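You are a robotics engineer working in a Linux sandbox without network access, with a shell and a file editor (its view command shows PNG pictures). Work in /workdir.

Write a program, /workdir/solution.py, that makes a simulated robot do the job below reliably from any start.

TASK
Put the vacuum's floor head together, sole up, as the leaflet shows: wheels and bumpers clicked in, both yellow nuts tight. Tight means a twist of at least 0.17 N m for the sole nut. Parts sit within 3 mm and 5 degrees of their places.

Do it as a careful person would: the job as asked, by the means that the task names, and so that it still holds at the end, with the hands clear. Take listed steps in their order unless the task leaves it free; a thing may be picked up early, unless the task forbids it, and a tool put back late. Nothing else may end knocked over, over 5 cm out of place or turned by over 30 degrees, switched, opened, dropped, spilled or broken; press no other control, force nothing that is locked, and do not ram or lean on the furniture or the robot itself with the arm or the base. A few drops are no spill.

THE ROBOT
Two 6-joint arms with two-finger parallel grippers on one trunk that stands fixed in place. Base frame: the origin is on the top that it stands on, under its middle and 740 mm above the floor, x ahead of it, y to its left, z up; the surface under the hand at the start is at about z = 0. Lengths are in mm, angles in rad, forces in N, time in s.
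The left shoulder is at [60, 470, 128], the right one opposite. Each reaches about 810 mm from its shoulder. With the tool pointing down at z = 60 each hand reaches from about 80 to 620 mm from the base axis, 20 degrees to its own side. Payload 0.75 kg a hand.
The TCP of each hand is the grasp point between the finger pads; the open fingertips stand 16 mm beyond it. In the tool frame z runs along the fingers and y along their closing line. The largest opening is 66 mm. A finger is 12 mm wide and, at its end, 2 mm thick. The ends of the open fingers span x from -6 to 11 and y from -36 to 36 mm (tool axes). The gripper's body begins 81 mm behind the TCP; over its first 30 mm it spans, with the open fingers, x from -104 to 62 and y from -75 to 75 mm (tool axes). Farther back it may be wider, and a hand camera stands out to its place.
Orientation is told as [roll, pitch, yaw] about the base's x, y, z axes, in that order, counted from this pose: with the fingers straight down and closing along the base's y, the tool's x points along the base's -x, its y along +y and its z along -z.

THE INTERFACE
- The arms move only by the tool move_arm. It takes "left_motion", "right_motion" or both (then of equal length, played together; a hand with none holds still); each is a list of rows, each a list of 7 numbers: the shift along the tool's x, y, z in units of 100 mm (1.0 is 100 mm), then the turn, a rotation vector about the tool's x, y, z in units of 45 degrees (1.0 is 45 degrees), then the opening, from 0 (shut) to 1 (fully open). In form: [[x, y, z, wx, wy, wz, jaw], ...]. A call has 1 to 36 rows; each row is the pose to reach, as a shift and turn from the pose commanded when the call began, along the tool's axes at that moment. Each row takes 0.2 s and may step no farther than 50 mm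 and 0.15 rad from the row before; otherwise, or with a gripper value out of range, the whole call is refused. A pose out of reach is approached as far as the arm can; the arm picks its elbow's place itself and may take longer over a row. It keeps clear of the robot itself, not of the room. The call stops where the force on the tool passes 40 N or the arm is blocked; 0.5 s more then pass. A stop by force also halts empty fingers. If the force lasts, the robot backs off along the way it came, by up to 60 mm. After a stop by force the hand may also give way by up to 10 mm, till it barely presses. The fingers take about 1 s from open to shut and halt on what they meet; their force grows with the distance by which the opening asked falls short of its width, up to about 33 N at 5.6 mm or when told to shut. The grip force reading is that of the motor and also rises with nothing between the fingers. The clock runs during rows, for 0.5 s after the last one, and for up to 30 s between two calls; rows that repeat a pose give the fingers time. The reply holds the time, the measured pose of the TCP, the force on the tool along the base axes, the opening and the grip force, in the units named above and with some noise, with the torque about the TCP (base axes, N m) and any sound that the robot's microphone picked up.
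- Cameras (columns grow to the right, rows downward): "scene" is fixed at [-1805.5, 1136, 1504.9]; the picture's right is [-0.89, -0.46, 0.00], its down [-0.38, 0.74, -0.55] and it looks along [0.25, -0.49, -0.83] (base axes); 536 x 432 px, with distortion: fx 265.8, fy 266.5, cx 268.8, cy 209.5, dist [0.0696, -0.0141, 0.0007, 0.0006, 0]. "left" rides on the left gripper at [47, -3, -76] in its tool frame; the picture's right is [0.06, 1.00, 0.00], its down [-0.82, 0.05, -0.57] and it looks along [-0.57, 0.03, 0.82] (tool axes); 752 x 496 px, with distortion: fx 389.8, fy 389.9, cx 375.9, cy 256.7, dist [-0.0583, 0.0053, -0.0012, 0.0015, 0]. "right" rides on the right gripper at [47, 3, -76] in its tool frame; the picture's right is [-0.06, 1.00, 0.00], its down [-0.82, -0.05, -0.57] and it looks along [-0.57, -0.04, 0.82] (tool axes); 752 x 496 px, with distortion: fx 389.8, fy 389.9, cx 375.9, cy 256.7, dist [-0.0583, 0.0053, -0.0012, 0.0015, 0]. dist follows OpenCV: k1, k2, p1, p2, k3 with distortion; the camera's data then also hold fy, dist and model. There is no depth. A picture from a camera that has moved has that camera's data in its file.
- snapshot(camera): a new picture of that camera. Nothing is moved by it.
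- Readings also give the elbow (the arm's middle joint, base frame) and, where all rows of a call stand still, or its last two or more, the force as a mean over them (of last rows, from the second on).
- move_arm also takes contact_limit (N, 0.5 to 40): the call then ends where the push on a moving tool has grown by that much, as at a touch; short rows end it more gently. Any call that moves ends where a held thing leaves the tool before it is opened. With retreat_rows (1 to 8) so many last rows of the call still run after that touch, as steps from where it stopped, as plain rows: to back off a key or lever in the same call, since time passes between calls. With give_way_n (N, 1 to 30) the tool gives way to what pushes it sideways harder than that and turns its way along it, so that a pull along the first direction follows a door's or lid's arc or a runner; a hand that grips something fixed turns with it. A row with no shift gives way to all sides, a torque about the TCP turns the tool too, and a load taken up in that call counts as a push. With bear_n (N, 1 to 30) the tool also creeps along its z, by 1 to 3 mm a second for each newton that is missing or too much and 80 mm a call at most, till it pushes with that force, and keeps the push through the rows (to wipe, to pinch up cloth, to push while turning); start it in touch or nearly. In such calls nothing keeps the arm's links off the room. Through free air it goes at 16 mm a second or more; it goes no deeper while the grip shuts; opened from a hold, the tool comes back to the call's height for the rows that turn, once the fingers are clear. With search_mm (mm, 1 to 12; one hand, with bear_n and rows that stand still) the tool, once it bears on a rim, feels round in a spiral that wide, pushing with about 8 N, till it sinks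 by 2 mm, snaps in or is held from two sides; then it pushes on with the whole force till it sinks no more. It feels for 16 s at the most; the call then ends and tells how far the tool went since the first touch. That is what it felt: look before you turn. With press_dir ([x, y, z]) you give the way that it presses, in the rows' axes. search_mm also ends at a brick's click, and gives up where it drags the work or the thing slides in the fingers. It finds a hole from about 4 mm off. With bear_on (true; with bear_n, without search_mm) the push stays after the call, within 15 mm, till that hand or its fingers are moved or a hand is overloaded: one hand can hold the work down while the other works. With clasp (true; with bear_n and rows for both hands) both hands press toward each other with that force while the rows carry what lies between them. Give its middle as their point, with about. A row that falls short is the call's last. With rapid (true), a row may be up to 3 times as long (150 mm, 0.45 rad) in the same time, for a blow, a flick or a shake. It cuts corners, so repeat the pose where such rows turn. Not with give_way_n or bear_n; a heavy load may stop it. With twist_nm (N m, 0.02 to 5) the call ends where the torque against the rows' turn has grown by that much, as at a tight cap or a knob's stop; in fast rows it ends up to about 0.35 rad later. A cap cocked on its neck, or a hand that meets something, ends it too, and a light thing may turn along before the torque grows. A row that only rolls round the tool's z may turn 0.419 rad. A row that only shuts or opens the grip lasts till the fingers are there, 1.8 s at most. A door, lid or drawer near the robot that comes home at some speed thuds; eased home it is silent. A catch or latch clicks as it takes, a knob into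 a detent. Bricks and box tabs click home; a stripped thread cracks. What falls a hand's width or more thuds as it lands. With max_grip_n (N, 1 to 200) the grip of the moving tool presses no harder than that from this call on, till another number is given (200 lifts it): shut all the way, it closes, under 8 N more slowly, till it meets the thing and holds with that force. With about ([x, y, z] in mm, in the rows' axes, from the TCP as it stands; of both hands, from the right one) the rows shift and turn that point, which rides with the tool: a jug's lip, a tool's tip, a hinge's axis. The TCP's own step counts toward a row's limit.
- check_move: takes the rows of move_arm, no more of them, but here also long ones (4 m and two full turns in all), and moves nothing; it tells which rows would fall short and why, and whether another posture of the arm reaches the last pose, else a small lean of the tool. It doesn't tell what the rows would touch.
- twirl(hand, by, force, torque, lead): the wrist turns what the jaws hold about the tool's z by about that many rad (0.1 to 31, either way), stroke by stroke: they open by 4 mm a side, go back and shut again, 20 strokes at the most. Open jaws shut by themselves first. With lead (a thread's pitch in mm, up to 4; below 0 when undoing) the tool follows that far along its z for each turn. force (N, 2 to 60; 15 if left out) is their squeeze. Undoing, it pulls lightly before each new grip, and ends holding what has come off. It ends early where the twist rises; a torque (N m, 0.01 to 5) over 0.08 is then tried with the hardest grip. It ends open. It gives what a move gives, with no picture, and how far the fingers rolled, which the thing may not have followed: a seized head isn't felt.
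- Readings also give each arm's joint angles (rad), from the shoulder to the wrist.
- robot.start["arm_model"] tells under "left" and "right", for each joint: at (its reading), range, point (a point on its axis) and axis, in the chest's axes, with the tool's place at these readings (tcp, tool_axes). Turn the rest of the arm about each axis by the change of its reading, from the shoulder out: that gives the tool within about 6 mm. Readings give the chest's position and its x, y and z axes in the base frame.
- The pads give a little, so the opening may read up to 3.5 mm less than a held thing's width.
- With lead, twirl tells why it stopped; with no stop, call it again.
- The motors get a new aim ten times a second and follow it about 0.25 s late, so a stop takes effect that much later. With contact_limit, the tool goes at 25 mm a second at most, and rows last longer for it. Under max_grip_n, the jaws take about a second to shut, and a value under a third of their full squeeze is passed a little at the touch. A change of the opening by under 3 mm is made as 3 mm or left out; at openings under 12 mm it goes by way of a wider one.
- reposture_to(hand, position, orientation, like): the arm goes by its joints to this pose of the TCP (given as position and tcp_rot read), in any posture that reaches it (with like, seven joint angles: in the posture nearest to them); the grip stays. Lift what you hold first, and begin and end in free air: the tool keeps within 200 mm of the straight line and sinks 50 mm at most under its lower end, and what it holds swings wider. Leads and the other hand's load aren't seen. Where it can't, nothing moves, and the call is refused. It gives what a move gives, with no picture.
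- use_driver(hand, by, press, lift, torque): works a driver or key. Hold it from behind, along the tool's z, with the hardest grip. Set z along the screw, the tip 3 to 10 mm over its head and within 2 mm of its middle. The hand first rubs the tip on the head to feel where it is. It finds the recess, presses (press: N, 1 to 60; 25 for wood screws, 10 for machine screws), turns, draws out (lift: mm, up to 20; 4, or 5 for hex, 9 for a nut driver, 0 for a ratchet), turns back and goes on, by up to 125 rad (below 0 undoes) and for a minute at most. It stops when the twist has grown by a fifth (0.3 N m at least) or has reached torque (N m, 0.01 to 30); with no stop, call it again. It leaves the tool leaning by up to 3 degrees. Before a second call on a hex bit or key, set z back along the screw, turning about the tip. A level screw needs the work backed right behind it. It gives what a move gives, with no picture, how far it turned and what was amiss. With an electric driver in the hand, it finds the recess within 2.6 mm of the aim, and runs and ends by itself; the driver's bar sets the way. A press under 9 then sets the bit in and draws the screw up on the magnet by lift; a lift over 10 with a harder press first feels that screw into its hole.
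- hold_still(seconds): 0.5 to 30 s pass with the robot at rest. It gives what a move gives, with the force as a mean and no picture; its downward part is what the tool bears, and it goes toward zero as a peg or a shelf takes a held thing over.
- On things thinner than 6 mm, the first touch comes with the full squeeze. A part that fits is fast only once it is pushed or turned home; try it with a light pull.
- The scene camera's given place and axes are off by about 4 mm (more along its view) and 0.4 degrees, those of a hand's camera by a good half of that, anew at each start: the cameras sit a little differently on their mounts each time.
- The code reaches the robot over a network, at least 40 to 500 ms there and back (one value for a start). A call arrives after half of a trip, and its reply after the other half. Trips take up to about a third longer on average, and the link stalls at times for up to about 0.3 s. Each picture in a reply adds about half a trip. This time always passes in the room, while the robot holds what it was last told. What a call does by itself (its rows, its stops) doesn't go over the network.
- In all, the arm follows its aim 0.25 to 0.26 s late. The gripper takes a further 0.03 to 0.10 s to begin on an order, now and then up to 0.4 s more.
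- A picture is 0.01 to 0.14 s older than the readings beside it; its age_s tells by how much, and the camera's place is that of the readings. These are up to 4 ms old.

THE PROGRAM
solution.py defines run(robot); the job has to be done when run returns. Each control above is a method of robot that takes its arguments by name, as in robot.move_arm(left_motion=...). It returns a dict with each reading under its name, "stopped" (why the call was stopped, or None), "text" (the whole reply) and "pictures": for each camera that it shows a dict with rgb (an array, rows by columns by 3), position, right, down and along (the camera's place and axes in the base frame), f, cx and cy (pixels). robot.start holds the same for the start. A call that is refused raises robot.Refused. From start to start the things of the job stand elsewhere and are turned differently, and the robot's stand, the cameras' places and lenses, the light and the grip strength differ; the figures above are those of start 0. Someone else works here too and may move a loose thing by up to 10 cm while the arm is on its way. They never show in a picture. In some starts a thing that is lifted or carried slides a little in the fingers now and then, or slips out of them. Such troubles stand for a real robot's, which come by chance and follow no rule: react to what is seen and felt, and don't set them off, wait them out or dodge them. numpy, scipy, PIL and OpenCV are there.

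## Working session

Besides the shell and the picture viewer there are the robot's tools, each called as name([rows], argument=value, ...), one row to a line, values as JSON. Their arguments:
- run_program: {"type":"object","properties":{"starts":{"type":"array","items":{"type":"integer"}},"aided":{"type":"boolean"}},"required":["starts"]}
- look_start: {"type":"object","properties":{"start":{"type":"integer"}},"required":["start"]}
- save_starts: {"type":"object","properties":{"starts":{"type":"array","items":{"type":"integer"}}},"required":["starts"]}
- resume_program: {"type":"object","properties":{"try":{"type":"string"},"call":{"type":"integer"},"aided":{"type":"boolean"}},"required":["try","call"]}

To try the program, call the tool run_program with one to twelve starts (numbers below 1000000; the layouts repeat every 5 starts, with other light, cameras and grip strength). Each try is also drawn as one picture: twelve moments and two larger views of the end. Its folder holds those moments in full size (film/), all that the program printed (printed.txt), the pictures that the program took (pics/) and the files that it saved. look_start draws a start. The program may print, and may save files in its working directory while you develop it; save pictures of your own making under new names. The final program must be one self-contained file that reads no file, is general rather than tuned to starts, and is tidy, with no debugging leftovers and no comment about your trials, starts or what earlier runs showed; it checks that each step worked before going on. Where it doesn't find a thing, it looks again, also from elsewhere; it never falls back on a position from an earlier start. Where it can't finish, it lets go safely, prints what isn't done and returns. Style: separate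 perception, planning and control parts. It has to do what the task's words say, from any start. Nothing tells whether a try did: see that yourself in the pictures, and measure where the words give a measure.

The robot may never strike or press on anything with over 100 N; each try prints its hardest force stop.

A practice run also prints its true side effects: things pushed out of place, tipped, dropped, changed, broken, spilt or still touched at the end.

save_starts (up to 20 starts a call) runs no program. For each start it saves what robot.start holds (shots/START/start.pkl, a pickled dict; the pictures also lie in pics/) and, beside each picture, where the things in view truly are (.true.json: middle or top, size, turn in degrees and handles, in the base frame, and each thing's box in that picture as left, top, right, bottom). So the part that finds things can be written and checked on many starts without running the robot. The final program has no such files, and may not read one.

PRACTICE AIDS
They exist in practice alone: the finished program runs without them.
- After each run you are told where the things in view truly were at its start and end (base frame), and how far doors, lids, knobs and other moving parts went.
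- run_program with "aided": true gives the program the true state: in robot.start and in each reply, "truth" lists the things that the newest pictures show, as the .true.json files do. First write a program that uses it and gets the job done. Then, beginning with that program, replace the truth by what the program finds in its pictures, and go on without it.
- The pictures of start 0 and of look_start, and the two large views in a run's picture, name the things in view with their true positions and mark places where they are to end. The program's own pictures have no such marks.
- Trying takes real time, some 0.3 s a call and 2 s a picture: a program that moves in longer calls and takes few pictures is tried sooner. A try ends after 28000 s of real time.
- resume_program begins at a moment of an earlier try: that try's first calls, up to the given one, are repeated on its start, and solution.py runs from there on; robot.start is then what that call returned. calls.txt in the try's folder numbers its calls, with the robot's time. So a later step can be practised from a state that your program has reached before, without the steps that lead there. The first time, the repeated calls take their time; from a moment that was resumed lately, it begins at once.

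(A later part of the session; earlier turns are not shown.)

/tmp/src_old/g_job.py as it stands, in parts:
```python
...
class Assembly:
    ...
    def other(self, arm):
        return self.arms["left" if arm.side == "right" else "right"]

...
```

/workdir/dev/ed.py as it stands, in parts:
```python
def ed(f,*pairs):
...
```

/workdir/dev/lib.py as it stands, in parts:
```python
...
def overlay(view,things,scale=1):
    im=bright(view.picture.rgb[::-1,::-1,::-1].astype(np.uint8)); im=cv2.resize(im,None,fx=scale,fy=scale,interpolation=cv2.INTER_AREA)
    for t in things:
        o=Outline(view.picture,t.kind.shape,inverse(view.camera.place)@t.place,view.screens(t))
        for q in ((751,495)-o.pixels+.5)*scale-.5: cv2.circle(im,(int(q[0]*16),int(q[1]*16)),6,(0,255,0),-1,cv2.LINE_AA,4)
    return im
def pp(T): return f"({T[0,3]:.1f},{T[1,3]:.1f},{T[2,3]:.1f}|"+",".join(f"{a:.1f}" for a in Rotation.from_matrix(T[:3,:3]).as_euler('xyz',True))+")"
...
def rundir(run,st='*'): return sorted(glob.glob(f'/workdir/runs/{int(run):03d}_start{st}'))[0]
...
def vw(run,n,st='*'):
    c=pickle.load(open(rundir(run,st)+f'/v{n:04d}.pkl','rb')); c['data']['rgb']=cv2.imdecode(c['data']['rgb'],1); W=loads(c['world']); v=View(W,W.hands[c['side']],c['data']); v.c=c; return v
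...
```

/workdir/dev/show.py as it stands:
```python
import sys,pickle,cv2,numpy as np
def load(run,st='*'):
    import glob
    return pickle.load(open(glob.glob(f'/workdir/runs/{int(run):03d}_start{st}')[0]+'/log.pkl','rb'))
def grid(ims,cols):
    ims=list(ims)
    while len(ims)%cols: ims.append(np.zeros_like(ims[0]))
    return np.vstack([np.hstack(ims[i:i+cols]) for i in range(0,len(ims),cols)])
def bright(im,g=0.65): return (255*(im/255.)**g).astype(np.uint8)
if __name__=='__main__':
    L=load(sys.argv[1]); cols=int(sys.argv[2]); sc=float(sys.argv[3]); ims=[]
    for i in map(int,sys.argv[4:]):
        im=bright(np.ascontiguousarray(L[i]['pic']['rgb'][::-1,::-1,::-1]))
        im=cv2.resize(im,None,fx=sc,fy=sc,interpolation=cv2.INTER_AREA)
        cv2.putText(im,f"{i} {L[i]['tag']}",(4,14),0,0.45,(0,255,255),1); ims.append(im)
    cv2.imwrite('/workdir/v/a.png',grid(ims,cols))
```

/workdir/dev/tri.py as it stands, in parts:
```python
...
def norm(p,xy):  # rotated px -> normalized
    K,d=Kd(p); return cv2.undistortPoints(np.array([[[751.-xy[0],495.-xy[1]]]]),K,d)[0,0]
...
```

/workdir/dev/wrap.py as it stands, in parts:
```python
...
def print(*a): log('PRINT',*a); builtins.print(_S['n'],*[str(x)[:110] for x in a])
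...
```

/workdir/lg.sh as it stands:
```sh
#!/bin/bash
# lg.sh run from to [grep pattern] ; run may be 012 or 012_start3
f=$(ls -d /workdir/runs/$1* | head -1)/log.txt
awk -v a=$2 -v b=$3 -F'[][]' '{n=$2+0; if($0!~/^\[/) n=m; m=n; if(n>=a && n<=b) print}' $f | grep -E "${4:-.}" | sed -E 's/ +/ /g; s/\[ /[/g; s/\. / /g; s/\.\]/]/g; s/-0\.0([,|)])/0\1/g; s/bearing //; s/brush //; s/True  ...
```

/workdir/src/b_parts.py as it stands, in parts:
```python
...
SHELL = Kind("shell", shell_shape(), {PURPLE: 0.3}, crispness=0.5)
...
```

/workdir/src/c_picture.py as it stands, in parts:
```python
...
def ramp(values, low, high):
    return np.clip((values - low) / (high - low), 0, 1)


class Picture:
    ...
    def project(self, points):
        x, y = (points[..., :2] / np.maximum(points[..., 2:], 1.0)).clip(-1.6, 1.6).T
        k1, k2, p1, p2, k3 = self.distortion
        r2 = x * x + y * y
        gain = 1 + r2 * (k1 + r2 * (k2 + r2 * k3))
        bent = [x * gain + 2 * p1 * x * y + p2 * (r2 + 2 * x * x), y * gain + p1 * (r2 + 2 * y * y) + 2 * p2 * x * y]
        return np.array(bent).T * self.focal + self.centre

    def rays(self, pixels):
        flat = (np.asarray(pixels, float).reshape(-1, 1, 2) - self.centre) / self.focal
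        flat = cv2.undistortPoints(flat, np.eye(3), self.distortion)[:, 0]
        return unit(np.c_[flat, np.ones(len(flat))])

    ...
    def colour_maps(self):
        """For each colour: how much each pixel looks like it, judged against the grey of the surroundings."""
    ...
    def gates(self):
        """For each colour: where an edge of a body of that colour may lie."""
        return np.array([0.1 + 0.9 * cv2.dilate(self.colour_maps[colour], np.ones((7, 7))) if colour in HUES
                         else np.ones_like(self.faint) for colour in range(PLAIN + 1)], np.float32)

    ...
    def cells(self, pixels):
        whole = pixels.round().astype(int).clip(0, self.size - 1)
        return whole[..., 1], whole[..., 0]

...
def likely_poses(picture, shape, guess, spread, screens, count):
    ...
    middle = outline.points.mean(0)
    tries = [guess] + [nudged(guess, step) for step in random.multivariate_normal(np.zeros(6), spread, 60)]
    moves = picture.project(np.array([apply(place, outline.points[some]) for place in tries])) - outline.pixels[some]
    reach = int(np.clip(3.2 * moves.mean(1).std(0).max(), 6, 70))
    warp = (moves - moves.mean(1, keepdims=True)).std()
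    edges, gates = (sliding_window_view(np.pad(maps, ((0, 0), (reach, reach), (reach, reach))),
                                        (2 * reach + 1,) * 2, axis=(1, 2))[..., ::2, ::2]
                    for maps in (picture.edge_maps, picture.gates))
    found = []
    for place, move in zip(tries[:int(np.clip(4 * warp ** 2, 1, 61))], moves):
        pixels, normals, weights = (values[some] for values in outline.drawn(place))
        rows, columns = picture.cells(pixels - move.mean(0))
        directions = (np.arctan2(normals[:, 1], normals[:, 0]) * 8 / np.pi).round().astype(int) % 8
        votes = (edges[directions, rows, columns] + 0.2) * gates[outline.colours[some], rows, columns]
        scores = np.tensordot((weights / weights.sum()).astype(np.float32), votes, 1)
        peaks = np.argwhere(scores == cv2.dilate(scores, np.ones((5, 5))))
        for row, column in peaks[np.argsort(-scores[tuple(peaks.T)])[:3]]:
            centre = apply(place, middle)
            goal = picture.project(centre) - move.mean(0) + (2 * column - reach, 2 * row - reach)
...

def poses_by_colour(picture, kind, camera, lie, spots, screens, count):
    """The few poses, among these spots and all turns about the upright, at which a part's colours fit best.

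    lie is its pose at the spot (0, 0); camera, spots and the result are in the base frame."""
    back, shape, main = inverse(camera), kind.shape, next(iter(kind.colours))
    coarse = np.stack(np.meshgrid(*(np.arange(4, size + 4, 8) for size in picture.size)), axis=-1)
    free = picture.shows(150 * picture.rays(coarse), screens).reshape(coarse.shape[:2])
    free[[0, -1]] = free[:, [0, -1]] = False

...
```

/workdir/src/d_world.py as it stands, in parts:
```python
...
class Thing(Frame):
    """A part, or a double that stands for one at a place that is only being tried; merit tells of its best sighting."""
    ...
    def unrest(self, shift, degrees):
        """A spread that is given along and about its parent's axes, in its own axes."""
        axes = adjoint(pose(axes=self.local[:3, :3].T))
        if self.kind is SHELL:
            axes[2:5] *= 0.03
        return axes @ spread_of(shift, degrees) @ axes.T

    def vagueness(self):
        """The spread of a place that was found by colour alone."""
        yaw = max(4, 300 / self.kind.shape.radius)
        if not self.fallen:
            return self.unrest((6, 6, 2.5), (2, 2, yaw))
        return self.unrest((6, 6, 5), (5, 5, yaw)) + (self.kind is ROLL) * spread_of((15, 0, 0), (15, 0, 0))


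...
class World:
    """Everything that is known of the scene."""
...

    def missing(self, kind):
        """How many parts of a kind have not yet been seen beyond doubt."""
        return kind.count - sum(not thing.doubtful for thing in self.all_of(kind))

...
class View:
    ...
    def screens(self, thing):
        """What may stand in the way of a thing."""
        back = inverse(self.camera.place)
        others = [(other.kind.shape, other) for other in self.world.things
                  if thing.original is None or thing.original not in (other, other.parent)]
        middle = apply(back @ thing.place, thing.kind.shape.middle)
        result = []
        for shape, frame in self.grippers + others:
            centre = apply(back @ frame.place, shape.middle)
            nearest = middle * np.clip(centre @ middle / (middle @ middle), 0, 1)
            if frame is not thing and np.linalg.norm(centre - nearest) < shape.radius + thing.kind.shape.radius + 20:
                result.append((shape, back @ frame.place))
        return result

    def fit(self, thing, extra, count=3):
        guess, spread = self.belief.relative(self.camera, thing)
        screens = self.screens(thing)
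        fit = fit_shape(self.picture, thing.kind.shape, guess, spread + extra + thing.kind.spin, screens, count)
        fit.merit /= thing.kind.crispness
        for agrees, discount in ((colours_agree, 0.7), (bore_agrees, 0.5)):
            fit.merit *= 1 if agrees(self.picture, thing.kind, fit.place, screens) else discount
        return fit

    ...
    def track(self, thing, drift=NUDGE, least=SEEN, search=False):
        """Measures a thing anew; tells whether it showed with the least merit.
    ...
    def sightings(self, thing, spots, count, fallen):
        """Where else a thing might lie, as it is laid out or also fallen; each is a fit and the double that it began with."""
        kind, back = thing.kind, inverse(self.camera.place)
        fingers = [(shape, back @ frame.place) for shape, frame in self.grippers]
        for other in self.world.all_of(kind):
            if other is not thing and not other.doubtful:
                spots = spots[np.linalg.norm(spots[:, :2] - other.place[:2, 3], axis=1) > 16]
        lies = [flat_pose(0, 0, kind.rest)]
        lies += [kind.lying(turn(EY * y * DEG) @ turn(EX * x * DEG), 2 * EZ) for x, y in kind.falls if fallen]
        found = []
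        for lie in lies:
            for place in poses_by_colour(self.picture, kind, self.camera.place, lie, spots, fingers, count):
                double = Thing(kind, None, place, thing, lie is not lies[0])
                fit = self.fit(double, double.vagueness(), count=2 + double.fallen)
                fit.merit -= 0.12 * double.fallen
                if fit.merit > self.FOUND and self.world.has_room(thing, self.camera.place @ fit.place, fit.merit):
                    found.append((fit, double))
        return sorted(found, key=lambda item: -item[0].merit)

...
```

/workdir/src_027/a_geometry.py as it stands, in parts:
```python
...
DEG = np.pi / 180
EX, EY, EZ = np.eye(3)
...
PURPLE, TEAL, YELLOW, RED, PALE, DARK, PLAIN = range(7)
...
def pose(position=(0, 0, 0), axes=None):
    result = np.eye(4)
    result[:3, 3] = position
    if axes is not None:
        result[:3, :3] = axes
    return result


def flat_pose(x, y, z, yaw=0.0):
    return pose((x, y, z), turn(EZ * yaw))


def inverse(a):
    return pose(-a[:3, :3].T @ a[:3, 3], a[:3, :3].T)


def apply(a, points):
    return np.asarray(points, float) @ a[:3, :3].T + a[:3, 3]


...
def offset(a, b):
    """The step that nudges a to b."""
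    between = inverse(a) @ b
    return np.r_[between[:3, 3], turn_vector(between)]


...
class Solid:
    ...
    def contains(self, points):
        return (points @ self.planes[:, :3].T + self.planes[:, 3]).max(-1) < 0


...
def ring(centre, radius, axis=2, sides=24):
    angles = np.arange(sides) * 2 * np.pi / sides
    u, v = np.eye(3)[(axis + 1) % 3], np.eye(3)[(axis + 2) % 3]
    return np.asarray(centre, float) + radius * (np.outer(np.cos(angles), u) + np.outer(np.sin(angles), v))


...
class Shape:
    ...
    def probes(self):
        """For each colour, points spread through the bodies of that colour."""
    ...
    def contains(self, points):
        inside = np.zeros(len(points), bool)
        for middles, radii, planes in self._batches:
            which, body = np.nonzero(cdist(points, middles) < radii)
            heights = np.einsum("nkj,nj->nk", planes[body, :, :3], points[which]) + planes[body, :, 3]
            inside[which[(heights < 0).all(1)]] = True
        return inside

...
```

```bash
cd /workdir && cat src/b_parts.py; cat dev/upset.py; cat dev/ed.py
```

```text
# ======================================================================================
# The parts and the gripper: shapes, seats and holds
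# The shell's axes: origin under the trough's middle, x along the trough, y toward the neck
# ======================================================================================

SIDES = (-1, 1)
FINGERTIP = 16.5
TIPS = (3.5, 0, FINGERTIP)
WIDEST = 66.0


def fork(xs, middle, half_width, heights, slot, chamfer, colour):
    """Two prongs with a slot between them; heights are those of the foot, the slot's floor and the top."""
    foot, floor, top = heights
    prong = [(slot, foot), (half_width, foot), (half_width, top), (slot + chamfer[0], top), (slot, top - chamfer[1])]
    return [box(xs, (middle - slot, middle + slot), (foot, floor), colour),
            *(slab(xs, [(middle + side * y, z) for y, z in prong], colour) for side in SIDES)]


def hole(centre, radius, colour, facing=EZ):
    rim = ring(centre, radius, sides=16)
    return np.vstack([rim, rim[:1]]), facing, colour


def shell_shape():
    length, foot, floor, top = (-129.4, 129.4), 0.9, 4.1, 34
    solids = [box(length, (-29.7, 86.4), (foot, floor), PURPLE), turned((0, 0, 17.5), [(29.7, 17.1), (115, 17.1)], DARK, 1)]
    for s in SIDES:
        solids += [box(length, (s * 26.2, s * 29.7), (floor, top), PURPLE),
                   box((s * 113.6, s * 129.4), (-26.2, 26.2), (floor, top), PURPLE),
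                   box((s * 97.3, s * 100.3), (-26.2, 26.2), (floor, 11), PURPLE),
                   box((s * 80.4, s * 129.6), (-43.5, -29.7), (foot, 7.9), PURPLE),
                   turned((s * 52, 65, 0), [(floor, 10), (20, 10)], PURPLE),
                   turned((s * 52, 65, 0), [(20, 3), (34.9, 3), (36.4, 2)], PLAIN, sides=16)]
        solids += [box((s * 100.3, s * 113.6), (t * 12.6, t * 26.2), (floor, 11), PURPLE) for t in SIDES]
        solids += [turned((s * x, -37.8, 0), [(7.9, 3), (25.2, 3), (26.6, 2)], PURPLE, sides=16) for x in (90, 120)]
        for inner, outer in ((93.5, 99.4), (118.5, 124.4)):
            solids += fork((s * inner, s * outer), 65, 13, (floor, 21.9, 31.3), 3.4, (1.9, 3), PURPLE)
    return Shape(solids)


def block_shape():
    return Shape(fork((-6, 6), 0, 12, (0, 14, 29), 4.45, (2.55, 4.5), PALE))


def roll_shape():
    tuft = box((-1.4, 1.4), (-1.4, 1.4), (11.3, 16.7)).corners
    tufts = [Solid((tuft + 4.02 * k * EX) @ turn(EX * (90 * row - 9 + 3.66 * abs(k)) * DEG).T, (RED, PLAIN)[row % 2])
             for row in range(4) for k in range(-22, 23)]
    return Shape([turned((0, 0, 0), [(-94.2, 11.5), (94.2, 11.5)], DARK, 0),
                  turned((0, 0, 0), [(-111.8, 4), (111.8, 4)], PLAIN, 0, 16), *tufts])


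def wheel_shape():
    return Shape([turned((0, 0, 0), [(-7.1, 14.8), (-5, 18.1), (5, 18.1), (7.1, 14.8)], DARK, 0, 32),
                  turned((0, 0, 0), [(-8.7, 10.2), (8.7, 10.2)], YELLOW, 0),
                  turned((0, 0, 0), [(-16, 3), (16, 3)], PLAIN, 0, 16)])


def bumper_shape():
    return Shape([box((-24, 24), (-7, 7), (0, 24), TEAL)],
                 [hole((s * 15, 0, 12 + 12 * t), 3.5, TEAL, t * EZ) for s in SIDES for t in SIDES])


def plate_shape():
    solids = [box((-130, 130), (-30, -19.5), (0, 4.9), DARK), box((-130, 130), (19.3, 35.2), (0, 4.9), DARK),
              box((-35, 35), (22, 33), (4.9, 7.7), RED)]
    for s in SIDES:
        solids += [box((s * 96.3, s * 130), (-19.5, 19.3), (0, 4.9), DARK),
                   box((s * 39, s * 65), (31, 35), (-9.5, 0), DARK),
                   box((s * 39, s * 65), (31, 77), (-14, -9.5), DARK)]
    return Shape(solids, [hole((s * 52, 65, -9.5), 3.6, DARK) for s in SIDES])


def nut_shape():
    rib = np.array([(x, s * y, z) for s in SIDES
                    for x, y, z in [(9, 2.1, 0), (12.45, 1.6, 0), (12.45, 1.6, 12), (11.65, 1.45, 13.2), (9, 2.1, 13.2)]])
    return Shape([turned((0, 0, 0), [(0, 11.45), (12, 11.45), (13.2, 10.7)], YELLOW),
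                  *(Solid(rib @ turn(EZ * angle * DEG), YELLOW) for angle in range(0, 360, 30))],
                 [hole((0, 0, 0), 3.5, YELLOW, -EZ)])


def finger_solids(gap):
    """Both fingers in the tool's axes, a little larger than they are."""
    blade = [(-2.2, -0.7, 17.2), (9.7, -0.7, 17.2), (9.7, 2, 17.2), (-2.2, 2, 17.2),
             (-18, 3.2, -26), (-18, 22, -26), (17.5, 3.2, -26), (17.5, 23.5, -26)]
    middle = [(-18, 3.2, -26), (-18, 22, -26), (17.5, 3.2, -26), (17.5, 23.5, -26),
              (-22, 5, -62), (-22, 42, -62), (22, 6, -39), (24, 42, -62), (10, 6, -62)]
    root = [(x, y, z) for y in (10, 75) for x, z in [(8, -44), (19, -38), (23, -43), (27, -52), (25, -62), (-15, -62)]]
    return [Solid([(x, s * (gap / 2 + y), z) for x, y, z in corners], outlined=False)
            for s in SIDES for corners in (blade, middle, root)]


def open_fingers_shape():
    """The lines by which the open fingertips stand out in their own camera's picture."""
    line = [(16.3, 22.2, -25.7), (8.8, 0.2, 17.0), (-1.4, 0.0, 16.4), (-16.5, 4.1, -25.7)]
    return Shape([], [([(x, s * (WIDEST / 2 + y), z) for x, y, z in line], -EZ, PLAIN) for s in SIDES])


@dataclass(frozen=True)
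class Hold:
    """Where the fingers meet a part: at `centre`, with their spot `pad`, closing along one of `lines`.

    The tool may lean by any of `leans` about that line, and opens by `play` beyond the width to let go."""
    centre: tuple
    lines: tuple
    width: float
    pad: tuple
    leans: tuple = (0,)
    play: float = 0


@dataclass(frozen=True, eq=False)
class Kind:
    """A sort of part.

    colours: the least share of each colour's bodies that has to show in that colour
    crispness: the share of its outline that usually shows as edges
    twins: in how many turns about the upright it looks the same
    rest: the height of its origin as it is laid out
    falls: the turns, in degrees about x and then y, by which it may come to lie after a fall
    steady: the tilt, in degrees, from which it surely falls back onto its foot
    bore: the heights of its bored face and of its closed one, where nothing else tells them apart
    round_about: its axis of revolution, if it has one
    seats: where its origin belongs in the shell
    clear, rim, drop: the heights over the seat at which it is clear of the shell, enters its guide, and is let go
    press: where the shut fingertips push it home, if it clicks in
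    detour: how much effort it is worth to save setting it down on the way"""
    name: str
    shape: Shape
    colours: dict
    crispness: float
    twins: int = 1
    rest: float = 0
    falls: tuple = ()
    steady: float = 19
    bore: tuple = ()
    round_about: int = None
    seats: tuple = ()
    clear: float = 0
    rim: float = 0
    drop: float = 0
    hold: Hold = None
    press: Hold = None
    detour: float = np.inf

    @property
    def count(self):
        return max(1, len(self.seats))

    def lying(self, axes, spot=(0, 0, 0)):
        """Its pose with these axes, touching the ground under its middle."""
        corners = self.shape.corners @ axes.T
        return pose(np.subtract(spot, (*(axes @ self.shape.middle)[:2], corners[:, 2].min())), axes)

    @property
    def spin(self):
        """The spread of its turn about the upright, where that is neither known nor of any use."""
        return np.diag(np.eye(6)[5] * (self.round_about == 2) * (10 * DEG) ** 2)


def twins_of(kind, place):
    return [place @ flat_pose(0, 0, 0, 2 * np.pi * k / kind.twins) for k in range(kind.twins)]


LEANS = (0, -8, 8, -16, 16, -24, 24, -32, 32)
ALL_ROUND = tuple(turn(EZ * angle * DEG) @ EX for angle in range(0, 180, 30))

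SHELL = Kind("shell", shell_shape(), {PURPLE: 0.3}, crispness=0.5)
BLOCK = Kind("bearing block", block_shape(), {PALE: 0.2}, crispness=0.45, twins=2, rest=4,
             falls=((0, 0), (90, 0), (0, 90), (180, 0)),
             seats=((-107, 0, 4), (107, 0, 4)), clear=30, rim=7, drop=0.5, detour=2,
             hold=Hold((0, 0, 23), (EY,), 24, (5.7, 0, 10.5), LEANS, 8))
ROLL = Kind("brush roll", roll_shape(), {DARK: 0.3, RED: 0.2}, crispness=0.44, rest=26, round_about=0,
            falls=tuple(product((0, 45, 90, 135), (0, 15))),
            seats=((0, 0, 22),), clear=17, rim=16, drop=1,
            hold=Hold((0, 0, 0), (EY,), 31, (2.5, 0, 12.5), LEANS[:3], 3))
WHEEL = Kind("wheel", wheel_shape(), {DARK: 0.3, YELLOW: 0.01}, crispness=0.34, twins=2, rest=26, round_about=0,
             falls=((0, 0), (0, 54)),
             seats=((109, 65, 25), (-109, 65, 25)), clear=25, rim=15.5, drop=1, detour=8,
             hold=Hold((0, 0, 0), (EY,), 36, (2.5, 0, 9.5), LEANS, 8),
             press=Hold((0, 0, 18), (EX,), 0, TIPS))
BUMPER = Kind("bumper", bumper_shape(), {TEAL: 0.5}, crispness=0.52, twins=2, rest=4,
              falls=((0, 0), (90, 0), (0, 90)),
              seats=((-105, -37.8, 8), (105, -37.8, 8)), clear=26, rim=18.5, drop=7, detour=3,
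              hold=Hold((0, 0, 19), (EX,), 48, (2.5, 0, 11.5), LEANS, 8),
              press=Hold((0, 0, 24), ALL_ROUND[1:], 0, TIPS, LEANS[:3]))
PLATE = Kind("sole plate", plate_shape(), {DARK: 0.3, RED: 0.4}, crispness=0.5, rest=22,
             falls=((13, 0),),
             seats=((0, 0, 34),), clear=17, rim=16.4, drop=0.5,
             hold=Hold((18, 27.25, 2.5), (EY,), 16, (2.5, 0, 12.5), LEANS[:3], 5))
NUT = Kind("nut", nut_shape(), {YELLOW: 0.6}, crispness=0.32, twins=12, rest=4, round_about=2,
           falls=((0, 0), (90, 0), (180, 0)), steady=40, bore=(0, 13.2),
           seats=((52, 65, 25), (-52, 65, 25)), clear=17, rim=11.4, drop=5.5, detour=2,
           hold=Hold((0, 0, 9), ALL_ROUND, 24.5, (1, 0, 11.5), (0,), 7))
LEAFLET_ORDER = (BLOCK, ROLL, WHEEL, BUMPER, PLATE, NUT)
FINGERS = Kind("fingers", open_fingers_shape(), {}, crispness=0.7)


# practice only: let parts fall, and spoil the beliefs, to exercise the recovery
def MAIN(job):
    rnd=np.random.default_rng(int(abs(job.arms['left'].joints.sum())*1e6)); todo=[]
    def shift(t,lo,hi,deg):
        for _ in range(50):
            a=rnd.uniform(0,6.3); r=rnd.uniform(lo,hi); new=pose((r*np.cos(a),r*np.sin(a),0))@t.local@flat_pose(0,0,0,rnd.uniform(-deg,deg)*DEG)
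            if 90<new[0,3]<260 and abs(new[1,3])<340: t.local=new; break
        print(f'SHIFT {t.kind.name} {r:.0f}')
    @_wrap(Assembly,'fill')
    def _(old,s,kind,seat):
        todo[:]=[rnd.choice(['drop','part','shell','slide',''],p=[.35,.2,.15,.15,.15])]
        return old(s,kind,seat)
    @_wrap(Assembly,'advance')
    def _(old,s,thing,seat):
        if todo==['part']: todo.clear(); shift(thing,30,100,15)
        return old(s,thing,seat)
    @_wrap(Fitter,'pick')
    def _(old,s,arm,thing,move):
        old(s,arm,thing,move); what=todo.pop() if todo else ''
        if what=='shell': shift(s.world.shell,25,90,12)
        if what=='slide':
            thing.local=pose((rnd.uniform(-5,5),0,rnd.uniform(-3,3)+12),turn(EY*rnd.uniform(-10,10)*DEG))@pose((0,0,-12))@thing.local; print('SLIDE',thing.kind.name)
        if what=='drop':
            arm.set_jaws(arm.hand.gap+6); arm.set_jaws(0); raise Mishap(f'DROP {thing.kind.name}')
    job.build()
def ed(f,*pairs):
    import glob
    p=f if '/' in f else glob.glob(f'/workdir/src/{f}_*.py')[0]; s=open(p).read()
    for a,b in zip(pairs[::2],pairs[1::2]):
        if isinstance(a,tuple):
            i=s.index(a[0]); j=s.index(a[1],i+1) if a[1] else len(s); s=s[:i]+b+s[j:]
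        else:
            assert a in s,('missing',a); s=s.replace(a,b)
    open(p,'w').write(s)
```

```bash
cd /workdir && for s in 35 37 39; do echo "== $s"; grep -n "SHIFT shell" runs/029_start$s/log.txt | tail -2; n=$(grep "SHIFT shell" runs/029_start$s/log.txt | tail -1 | sed 's/^\[\([0-9]*\)\].*/\1/'); ./lg.sh 029_start$s $n $((n+50)) 'track shell|PRINT' 170 | head -12; done; for s in 33 36 38 40 41 42; do echo "== $s";  grep -A40 "SHIFT shell" runs/029_start$s/log.txt | grep -E "SHIFT shell|track shell" | cut -c1-130| head -8; done
```

```text
== 35
439:[324] PRINT SHIFT shell 84
616:[457] PRINT SHIFT shell 33
[457] PRINT SHIFT shell 33
[460] track shell False [0.01, 0.08, 0.11, 0.12, 0.08, 0.09, 0.06] (157.5,-11.9,0|0,0.0,-92.7) d [0 0 0 0 0 0]
[460] PRINT Trying again, as the shell doesn't show where it was.
[466] track shell False [0.02, 0.02] (157.5,-11.9,0|0,0.0,-92.7) d [0 0 0 0 0 0]
[466] track shell False [0.02, 0.02, 0.07, 0.04, 0.05] (157.5,-11.9,0|0,0.0,-92.7) d [0 0 0 0 0 0]
[469] track shell False [0.05, 0.16] (157.5,-11.9,0|0,0.0,-92.7) d [0 0 0 0 0 0]
[469] track shell False [0.05, 0.16, 0.06, 0.06, 0.05] (157.5,-11.9,0|0,0.0,-92.7) d [0 0 0 0 0 0]
[472] track shell False [0.01, 0.03] (157.5,-11.9,0|0,0.0,-92.7) d [0 0 0 0 0 0]
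[472] track shell False [0.01, 0.03, 0.13, 0.17, 0.06] (157.5,-11.9,0|0,0.0,-92.7) d [0 0 0 0 0 0]
[475] track shell False [0.02, 0.08] (157.5,-11.9,0|0,0.0,-92.7) d [0 0 0 0 0 0]
[475] track shell False [0.02, 0.08, 0.13, 0.1, 0.05, 0.04] (157.5,-11.9,0|0,0.0,-92.7) d [0 0 0 0 0 0]
[478] track shell False [0.06, 0.18] (157.5,-11.9,0|0,0.0,-92.7) d [0 0 0 0 0 0]
== 37
116:[80] PRINT SHIFT shell 82
637:[458] PRINT SHIFT shell 84
[458] PRINT SHIFT shell 84
[461] track shell False [0.0, 0.01, 0.06, 0.05, 0.05, 0.07, 0.07] (216.0,23.4,0|0.2,0.1,-105.9) d [0 0 0 0 0 0]
[461] PRINT Trying again, as the shell doesn't show where it was.
[467] track shell False [0.03, 0.04] (216.0,23.4,0|0.2,0.1,-105.9) d [0 0 0 0 0 0]
[467] track shell False [0.03, 0.04, 0.12, 0.11, 0.16, 0.07] (216.0,23.4,0|0.2,0.1,-105.9) d [0 0 0 0 0 0]
[470] track shell False [0.02, 0.04] (216.0,23.4,0|0.2,0.1,-105.9) d [0 0 0 0 0 0]
[470] track shell False [0.02, 0.04, 0.14, 0.12, 0.08, 0.07, 0.03] (216.0,23.4,0|0.2,0.1,-105.9) d [0 0 0 0 0 0]
[473] track shell False [0.01, 0.02] (216.0,23.4,0|0.2,0.1,-105.9) d [0 0 0 0 0 0]
[473] track shell False [0.01, 0.02, 0.14, 0.14, 0.11, 0.11, 0.08] (216.0,23.4,0|0.2,0.1,-105.9) d [0 0 0 0 0 0]
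[476] track shell False [0.0, 0.0, 0.12, 0.08, 0.06, 0.03, 0.02] (216.0,23.4,0|0.2,0.1,-105.9) d [0 0 0 0 0 0]
[479] track shell False [0.13, 0.15] (216.0,23.4,0|0.2,0.1,-105.9) d [0 0 0 0 0 0]
[479] track shell False [0.13, 0.15, 0.06, 0.08, 0.18] (216.0,23.4,0|0.2,0.1,-105.9) d [0 0 0 0 0 0]
== 39
581:[445] PRINT SHIFT shell 65
964:[707] PRINT SHIFT shell 53
[707] PRINT SHIFT shell 53
[710] track shell False [0.1, 0.1, 0.05, 0.1, 0.07, 0.08, 0.03] (126.0,-48.7,0|0.0,0,-89.9) d [0 0 0 0 0 0]
[710] PRINT Trying again, as the shell doesn't show where it was.
[716] track shell False [0.07, 0.07] (126.0,-48.7,0|0.0,0,-89.9) d [0 0 0 0 0 0]
[716] track shell False [0.07, 0.07, 0.09, 0.05, 0.11] (126.0,-48.7,0|0.0,0,-89.9) d [0 0 0 0 0 0]
[719] track shell False [0.07, 0.1] (126.0,-48.7,0|0.0,0,-89.9) d [0 0 0 0 0 0]
[719] track shell False [0.07, 0.1, 0.14, 0.1, 0.09, 0.08, 0.06] (126.0,-48.7,0|0.0,0,-89.9) d [0 0 0 0 0 0]
[722] track shell False [0.12, 0.2] (126.0,-48.7,0|0.0,0,-89.9) d [0 0 0 0 0 0]
[722] track shell False [0.12, 0.2, 0.12, 0.09, 0.41, 0.07, 0.06] (126.0,-48.7,0|0.0,0,-89.9) d [0 0 0 0 0 0]
[725] track shell False [0.16, 0.23] (126.0,-48.7,0|0.0,0,-89.9) d [0 0 0 0 0 0]
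[725] track shell False [0.16, 0.23, 0.14, 0.08, 0.2, 0.09, 0.1] (126.0,-48.7,0|0.0,0,-89.9) d [0 0 0 0 0 0]
[728] track shell False [0.11, 0.12] (126.0,-48.7,0|0.0,0,-89.9) d [0 0 0 0 0 0]
== 33
[52] PRINT SHIFT shell 50
[55]    track shell False [0.09, 0.1, 0.24, 0.55, 0.09, 0.21, 0.14] (131.3,8.9,0.0|0.0,-0.0,-96.3) d [0. 0. 0. 0. 0. 0.]
[61]    track shell False [0.0, 0.07] (131.3,8.9,0.0|0.0,-0.0,-96.3) d [0. 0. 0. 0. 0. 0.]
[61]    track shell True [0.04, 0.06, 1.02, 0.54, 0.5, 0.04, 0.3] (172.1,35.9,0.0|-0.0,-0.0,-102.8) d [-31.47  37.73   0.14  -0.27
[67]    track shell True [1.06, 1.07] (172.7,36.1,-0.0|-0.0,-0.0,-103.1) d [-0.87  0.43 -0.26 -0.05  0.03 -0.46]
[70]    track shell True [1.04, 1.05] (172.7,36.2,0.0|-0.0,-0.0,-103.1) d [-0.3  -0.13  0.02 -0.11 -0.03 -0.01]
[73]    track shell True [0.92, 0.97] (172.4,37.1,0.0|-0.1,-0.0,-103.2) d [-1.12 -0.56  0.31 -0.01 -0.09 -0.07]
[78]    track shell True [1.05, 1.05] (172.5,37.4,0.0|-0.1,-0.0,-103.2) d [-0.3   0.05  0.15  0.04  0.01 -0.03]
== 36
== 38
[107] PRINT SHIFT shell 60
[110]    track shell False [0.15, 0.35, 0.11, 0.26, 0.11, 0.1, 0.07] (115.4,50.3,-0.0|0.0,-0.0,-102.1) d [0. 0. 0. 0. 0. 0.]
[116]    track shell False [0.2, 0.33] (115.4,50.3,-0.0|0.0,-0.0,-102.1) d [0. 0. 0. 0. 0. 0.]
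[116]    track shell True [0.11, 0.34, 0.5, 0.92, 0.42, 0.06, 0.14] (174.4,36.4,-0.0|-0.0,-0.0,-103.2) d [ 1.17 60.16  0.03 -0.38 
[122]    track shell True [1.0, 1.01] (174.0,36.9,-0.0|-0.0,-0.0,-103.2) d [-0.8  -0.88 -0.53 -0.09  0.01  0.02]
[124]    track shell True [0.94, 0.94] (174.0,36.9,-0.0|-0.1,-0.0,-103.2) d [ 0.1  -0.14  0.07 -0.1  -0.08 -0.1 ]
[129]    track shell True [0.97, 0.98] (174.2,37.2,-0.0|-0.1,-0.0,-103.2) d [-0.35  0.1   0.   -0.03 -0.08  0.  ]
[134]    track shell True [1.05, 1.05] (174.3,36.9,-0.0|-0.1,-0.0,-103.0) d [0.17 0.34 0.15 0.14 0.1  0.15]
== 40
[100] PRINT SHIFT shell 27
[103]    track shell False [0.15, 0.6] (106.9,16.2,-0.0|-0.0,-0.0,-100.1) d [0. 0. 0. 0. 0. 0.]
[109]    track shell True [0.21, 0.82] (124.7,-2.9,-0.0|-0.0,0.0,-89.1) d [16.23 21.09  0.3  -0.16  0.07 11.21]
[127]    track shell True [1.05, 1.07] (124.1,-3.9,-0.0|-0.0,-0.0,-88.7) d [ 1.32 -1.05  0.11 -0.16  0.03  0.46]
[130]    track shell True [1.03, 1.04] (124.1,-3.8,-0.0|-0.0,0.0,-88.7) d [-0.42 -0.09  0.4  -0.03  0.1   0.05]
[134]    track shell True [0.95, 1.0] (124.2,-4.7,-0.0|-0.0,0.0,-88.6) d [ 1.11  0.08 -0.27 -0.05 -0.    0.13]
== 41
== 42
[53] PRINT SHIFT shell 26
[56]    track shell False [0.2, 0.46, 0.36, 0.2, 0.16, 0.2, 0.05] (134.0,37.5,-0.0|0.1,0.0,-94.7) d [0. 0. 0. 0. 0. 0.]
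[62]    track shell False [0.32, 0.62] (134.0,37.5,-0.0|0.1,0.0,-94.7) d [0. 0. 0. 0. 0. 0.]
[62]    track shell True [0.26, 0.64, 1.12, 0.98, 0.15] (131.8,11.3,0.0|0.0,-0.0,-97.2) d [26.32 -0.21  0.21 -0.11 -0.   -2.47]
[68]    track shell True [0.97, 0.99] (132.5,11.2,0.0|0.0,0.0,-97.3) d [-0.47  1.88 -0.55  0.3   0.28  0.03]
[71]    track shell True [0.94, 0.97] (132.8,11.3,0.0|0.0,0.0,-97.4) d [-0.32  0.73 -0.17  0.   -0.02  0.06]
[76]    track shell True [0.77, 0.85, 0.27, 0.06, 0.12, 0.08, 0.14] (133.3,12.3,0.0|0.0,0.0,-97.4) d [-1.44  0.4   0.31  0.02 -0.0
[81]    track shell True [0.99, 1.01] (132.7,12.8,0.0|0.0,0.0,-97.4) d [-0.61 -0.79 -0.29 -0.01  0.08 -0.02]
```

```bash
cd /workdir && cp -r src src_029 && cat > /tmp/e.py <<'E'
exec(open('dev/ed.py').read())
ed('c',('def poses_by_colour',None),'''def top_view(shape, colour, fittings):
    """Points on what shows from above of a shape, of its fittings and of the ground: those of a colour, and the others."""
    random = np.random.default_rng(0)
    ground = random.uniform(shape.corners.min(0) - 14, shape.corners.max(0) + 14, (400, 3)) * (1, 1, 0)
    heights = np.arange(1, 46, 1.5)
    points = (ground[:, None] + np.outer(heights, EZ)).reshape(-1, 3)
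    coloured = np.any([solid.contains(points) for solid in shape.solids if solid.colour == colour], axis=0)
    filled = np.any([each.contains(apply(inverse(place), points)) for each, place in [(shape, pose()), *fittings]], axis=0)
    own, top = ((heights * inside.reshape(len(ground), -1)).max(1) for inside in (coloured, filled))
    surface, shows = ground + np.outer(top, EZ), (own > 0) & (own >= top)
    return surface[shows][:60], surface[~shows][:60]


def poses_by_colour(picture, kind, fittings, camera, lie, spots, screens, count):
    """The few poses, among these spots and all turns about the upright, at which a part's colours fit best.

    lie is its pose at the spot (0, 0); camera, spots and the result are in the base frame."""
    back, shape, main = inverse(camera), kind.shape, next(iter(kind.colours))
    coarse = np.stack(np.meshgrid(*(np.arange(4, size + 4, 8) for size in picture.size)), axis=-1)
    free = picture.shows(150 * picture.rays(coarse), screens).reshape(coarse.shape[:2])
    free[[0, -1]] = free[:, [0, -1]] = False

    def share(colour, points, unseen):
        rows, columns = picture.cells(picture.project(apply(back, spots[:, None] + points)))
        likeness = picture.colour_maps[colour] if colour == main else picture.gates[colour] - 0.1
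        return np.where(free[rows // 8, columns // 8], likeness[rows, columns], unseen).mean(1)

    def scores_at(place):
        if kind is SHELL:
            return share(main, apply(place, bare), 0.25) - share(main, apply(place, covered), 0.2)
        shares = [share(colour, apply(place, shape.probes[colour][:60]), least / 2) for colour, least in kind.colours.items()]
        enough = [0.5 + 0.5 * ramp(part, 0, 2 * least) for part, least in zip(shares, kind.colours.values())]
        return (shares[0] - around) * np.prod(enough, axis=0)

    middle, around = apply(lie, shape.middle), 0
    spots = spots[picture.shows(apply(back, spots + middle) + shape.radius / 2 * EZ, [])]
    if kind is SHELL:
        bare, covered = top_view(shape, main, fittings)
        spots = spots[::3][share(main, ring(middle, 50, sides=16), 0.2)[::3] > 0.08]
    elif shape.radius < 40:
        spots = spots[share(main, ring(middle, 4, sides=4), 0) > 0.3]
        around = 2 * share(main, ring(middle, shape.radius + 5, sides=12), 0.25)
    else:
        spots = spots[::3][share(main, ring(middle, 22, sides=8), 0.2)[::3] > 0.15]
    found = []
    for yaw in np.arange(0, 2 * np.pi / (kind.twins if lie[2, 2] > 0.99 else 1), 8 / shape.radius):
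        place = flat_pose(0, 0, 0, yaw) @ lie
        scores = scores_at(place)
        found += [(scores[k], pose(spots[k]) @ place) for k in np.argsort(-scores)[:40] if scores[k] > 0.15]
    chosen = []
    for _, place in sorted(found, key=lambda item: -item[0]):
        steps = [offset(other, place) for other in chosen]
        close = [step for step in steps if np.linalg.norm(step[:3]) < shape.radius]
        if len(close) < 3 and all(np.linalg.norm(step[3:]) > 30 * DEG or np.linalg.norm(step[:3]) > 25 for step in close):
            chosen.append(place)
        if len(chosen) == count:
            break
    return chosen


''')
ed('d','''    def missing(self, kind):''','''    def fittings(self, thing):
        """The shapes of the parts that sit in a thing, each with its pose there."""
        return [(other.kind.shape, other.local) for other in self.things if thing is not None and other.parent is thing]

    def missing(self, kind):''',
('        others = [(other.kind.shape, other) for','    def fit(self'),'''        others = [(other.kind.shape, other) for other in self.world.things
                  if thing.original is None or thing.original not in (other, other.parent)]
        bodies = [(shape, frame.place) for shape, frame in self.grippers + others if frame is not thing]
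        bodies += [(shape, thing.place @ local) for shape, local in self.world.fittings(thing.original)]
        middle = apply(back @ thing.place, thing.kind.shape.middle)
        result = []
        for shape, place in bodies:
            centre = apply(back @ place, shape.middle)
            nearest = middle * np.clip(centre @ middle / (middle @ middle), 0, 1)
            if np.linalg.norm(centre - nearest) < shape.radius + thing.kind.shape.radius + 20:
                result.append((shape, back @ place))
        return result

''',
'''        fingers = [(shape, back @ frame.place) for shape, frame in self.grippers]
''','''        loads = [(other.kind.shape, other) for other in self.world.things if other.held and other is not thing]
        hands = [(shape, back @ frame.place) for shape, frame in self.grippers + loads]
''',
'''        found = []
        for lie in lies:
            for place in poses_by_colour(self.picture, kind, self.camera.place, lie, spots, fingers, count):''',
'''        found, fittings = [], self.world.fittings(thing)
        for lie in lies:
            for place in poses_by_colour(self.picture, kind, fittings, self.camera.place, lie, spots, hands, count):''')
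E
python3 /tmp/e.py; nproc; cat > dev/shellfind.py <<'E'
exec(open('/workdir/dev/lib.py').read())
import re,multiprocessing as mp
def one(a):
    run,st,n=a
    v=vw(run,n,st); W=v.world; s=W.shell
    if s is None: return
    if not v.track(s,least=.6): return
    true=s.place.copy(); rnd=np.random.default_rng(n); an=rnd.uniform(0,6.3); r=rnd.uniform(25,100)
    s.local=pose((r*np.cos(an),r*np.sin(an),0))@s.local@flat_pose(0,0,0,rnd.uniform(-20,20)*DEG)
    t0=time.process_time(); ok=v.track(s,least=.6,search=True); d=offset(true,s.place)
    return st,n,len(W.fittings(s)),[t.kind.name for t in W.things if t.held],round(v.camera.place[2,3]),ok,round(np.linalg.norm(d[:3]),1),round(time.process_time()-t0,1)
jobs=[]
for st in (36,41,33):
    ns=sorted(int(f[-8:-4]) for f in glob.glob(rundir(29,st)+'/v*.pkl'))
    jobs+=[(29,st,n) for n in ns[2:8]+ns[8::7]+ns[-2:]]
with mp.Pool(4) as p: R=[r for r in p.map(one,jobs) if r]
for r in R:
    if not r[5] or r[6]>4: print(r)
print(len(R),np.mean([r[7] for r in R]))
E
time python3 dev/shellfind.py
```

```text
2
(36, 16, 0, [], 277, np.False_, np.float64(57.3), 2.2)
(36, 19, 0, [], 236, np.False_, np.float64(94.4), 0.2)
(36, 22, 0, [], 236, np.False_, np.float64(39.9), 2.1)
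(36, 84, 0, ['bearing block'], 118, np.False_, np.float64(92.5), 5.5)
(36, 402, 7, ['sole plate'], 142, np.False_, np.float64(90.2), 5.7)
(36, 438, 8, ['nut'], 126, np.False_, np.float64(76.4), 5.6)
(36, 496, 9, [], 122, np.False_, np.float64(49.3), 5.7)
(36, 593, 9, [], 120, np.False_, np.float64(90.1), 6.2)
(36, 687, 10, [], 160, np.False_, np.float64(88.3), 5.8)
(36, 775, 10, [], 125, np.False_, np.float64(62.6), 5.5)
(36, 830, 10, [], 122, np.False_, np.float64(32.0), 4.0)
(36, 857, 10, [], 267, np.False_, np.float64(82.5), 4.5)
(41, 16, 0, [], 282, np.False_, np.float64(57.3), 2.8)
(41, 19, 0, [], 242, np.False_, np.float64(94.4), 0.2)
(41, 22, 0, [], 242, np.False_, np.float64(39.9), 2.5)
(41, 148, 2, ['brush roll'], 136, np.False_, np.float64(66.2), 4.8)
(41, 248, 4, [], 147, np.False_, np.float64(79.7), 2.7)
(41, 281, 5, [], 155, np.False_, np.float64(93.0), 3.0)
(41, 314, 5, ['bumper'], 128, np.False_, np.float64(78.4), 4.3)
(41, 495, 7, ['sole plate'], 148, np.False_, np.float64(88.3), 5.4)
(41, 773, 9, [], 128, np.False_, np.float64(90.7), 3.3)
(41, 865, 10, [], 120, np.False_, np.float64(77.8), 5.3)
(41, 987, 10, [], 149, np.False_, np.float64(87.2), 5.7)
(41, 1042, 10, [], 119, np.False_, np.float64(52.9), 4.2)
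(41, 1081, 10, [], 261, np.False_, np.float64(94.8), 3.8)
(41, 1086, 10, [], 270, np.False_, np.float64(36.2), 3.2)
(33, 16, 0, [], 278, np.False_, np.float64(57.3), 2.4)
(33, 19, 0, [], 238, np.False_, np.float64(94.4), 0.2)
(33, 22, 0, [], 235, np.False_, np.float64(39.9), 2.3)
(33, 119, 1, ['bearing block'], 115, np.False_, np.float64(79.9), 5.9)
(33, 307, 5, ['bumper'], 137, np.False_, np.float64(75.5), 5.3)
(33, 380, 5, ['bumper'], 117, np.False_, np.float64(27.0), 5.5)
(33, 526, 9, [], 153, np.False_, np.float64(28.5), 4.2)
(33, 941, 10, [], 146, np.False_, np.float64(97.6), 4.9)
(33, 946, 10, [], 252, np.False_, np.float64(91.9), 3.4)
85 4.6494117647058815
real	4m3.779s
user	7m57.242s
sys	0m2.289s
```

```bash
cd /workdir && cat > /tmp/a.py <<'E'
exec(open('/workdir/dev/lib.py').read())
ims=[]
for st,n in [(36,857),(41,1081),(33,946),(36,687)]:
    v=vw(29,n,st); W=v.world; s=W.shell; v.track(s); true=s.place.copy()
    back=inverse(v.camera.place); hands=[(sh,back@f.place) for sh,f in v.grippers]
    spots=World.BENCH[np.linalg.norm(World.BENCH[:,:2]-true[:2,3],axis=1)<120]
    print(st,n,pp(true),v.fit(s,s.unrest(.3,.2)).merit)
    for p in poses_by_colour(v.picture,SHELL,W.fittings(s),v.camera.place,pose(),spots,hands,5):
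        d=Thing(SHELL,None,p,s); f=v.fit(d,d.vagueness(),2); print('  ',pp(p),round(f.merit,2),pp(v.camera.place@f.place))
    ims+=[overlay(v,[],.7),cv2.resize(np.dstack([v.picture.colour_maps[PURPLE][::-1,::-1]*255]*3).astype(np.uint8),None,fx=.7,fy=.7)]
cv2.imwrite('v/a.png',np.vstack([np.hstack(ims[i:i+2]) for i in range(0,8,2)]))
E
python3 /tmp/a.py
```

```text
36 857 (118.4,36.8,-0.0|-0.1,-0.1,-99.6) 0.8201682413371009
   (116.0,36.0,0.0|0.0,0.0,-99.2) 0.82 (118.4,36.8,-0.1|-0.0,0.0,-99.6)
   (236.0,32.0,0.0|0.0,0.0,89.9) 0.34 (243.2,15.6,0.1|-0.0,-0.0,80.2)
   (112.0,-24.0,0.0|0.0,0.0,-90.2) 0.14 (115.6,-18.7,0.2|-0.0,0.0,-99.7)
   (168.0,144.0,0.0|0.0,0.0,-114.2) 0.06 (158.4,150.3,0.0|-0.0,0.0,-107.8)
   (72.0,-28.0,0.0|0.0,0.0,-45.3) 0.07 (69.4,-29.0,-0.0|0.0,0.0,-41.7)
41 1081 (118.6,34.6,-0.1|-0.1,-0.1,-97.1) 0.8975072262786553
   (124.0,28.0,0.0|0.0,0.0,-96.2) 0.34 (118.5,34.5,-0.0|-0.0,0.0,-97.0)
   (124.0,88.0,0.0|0.0,0.0,-96.2) 0.2 (125.2,88.0,-0.1|0.0,-0.0,-97.1)
   (236.0,28.0,0.0|0.0,0.0,80.9) 0.35 (243.7,18.8,0.1|-0.0,-0.0,82.7)
   (56.0,-64.0,0.0|0.0,0.0,-18.3) 0.15 (66.7,-63.4,-0.2|0.0,-0.0,-7.2)
   (68.0,-64.0,0.0|0.0,0.0,-51.3) 0.06 (70.8,-65.9,-0.0|0.0,-0.0,-49.3)
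33 946 (161.6,34.9,-0.0|-0.1,-0.1,-107.5) 0.9407397969303968
   (168.0,32.0,0.0|0.0,0.0,-102.2) 0.23 (161.3,34.7,0.2|-0.0,-0.0,-107.3)
   (184.0,76.0,0.0|0.0,0.0,-99.2) 0.1 (180.9,74.6,-0.1|-0.0,-0.0,-98.5)
   (156.0,-28.0,0.0|0.0,0.0,-102.2) 0.12 (155.2,-22.3,0.0|0.0,0.0,-105.6)
   (184.0,124.0,0.0|0.0,0.0,-90.2) 0.09 (185.2,118.5,0.0|0.0,-0.0,-89.5)
   (108.0,-60.0,0.0|0.0,0.0,-30.3) 0.12 (116.4,-67.5,0.0|-0.0,-0.0,-28.4)
36 687 (121.4,38.7,-0.0|-0.1,-0.1,-100.9) 0.8393301790409526
   (124.0,24.0,0.0|0.0,0.0,-93.2) 0.56 (121.5,38.7,-0.1|-0.0,-0.1,-100.9)
   (216.0,16.0,0.0|0.0,0.0,77.9) 0.35 (222.7,19.0,0.1|0.1,-0.0,78.8)
   (228.0,68.0,0.0|0.0,0.0,74.9) 0.23 (233.8,76.8,-0.1|0.1,-0.1,79.0)
   (132.0,156.0,0.0|0.0,0.0,146.9) 0.06 (127.3,162.1,-0.1|0.0,0.0,147.8)
   (124.0,-48.0,0.0|0.0,0.0,-81.2) 0.09 (132.4,-42.1,-0.1|0.0,0.0,-83.2)
```

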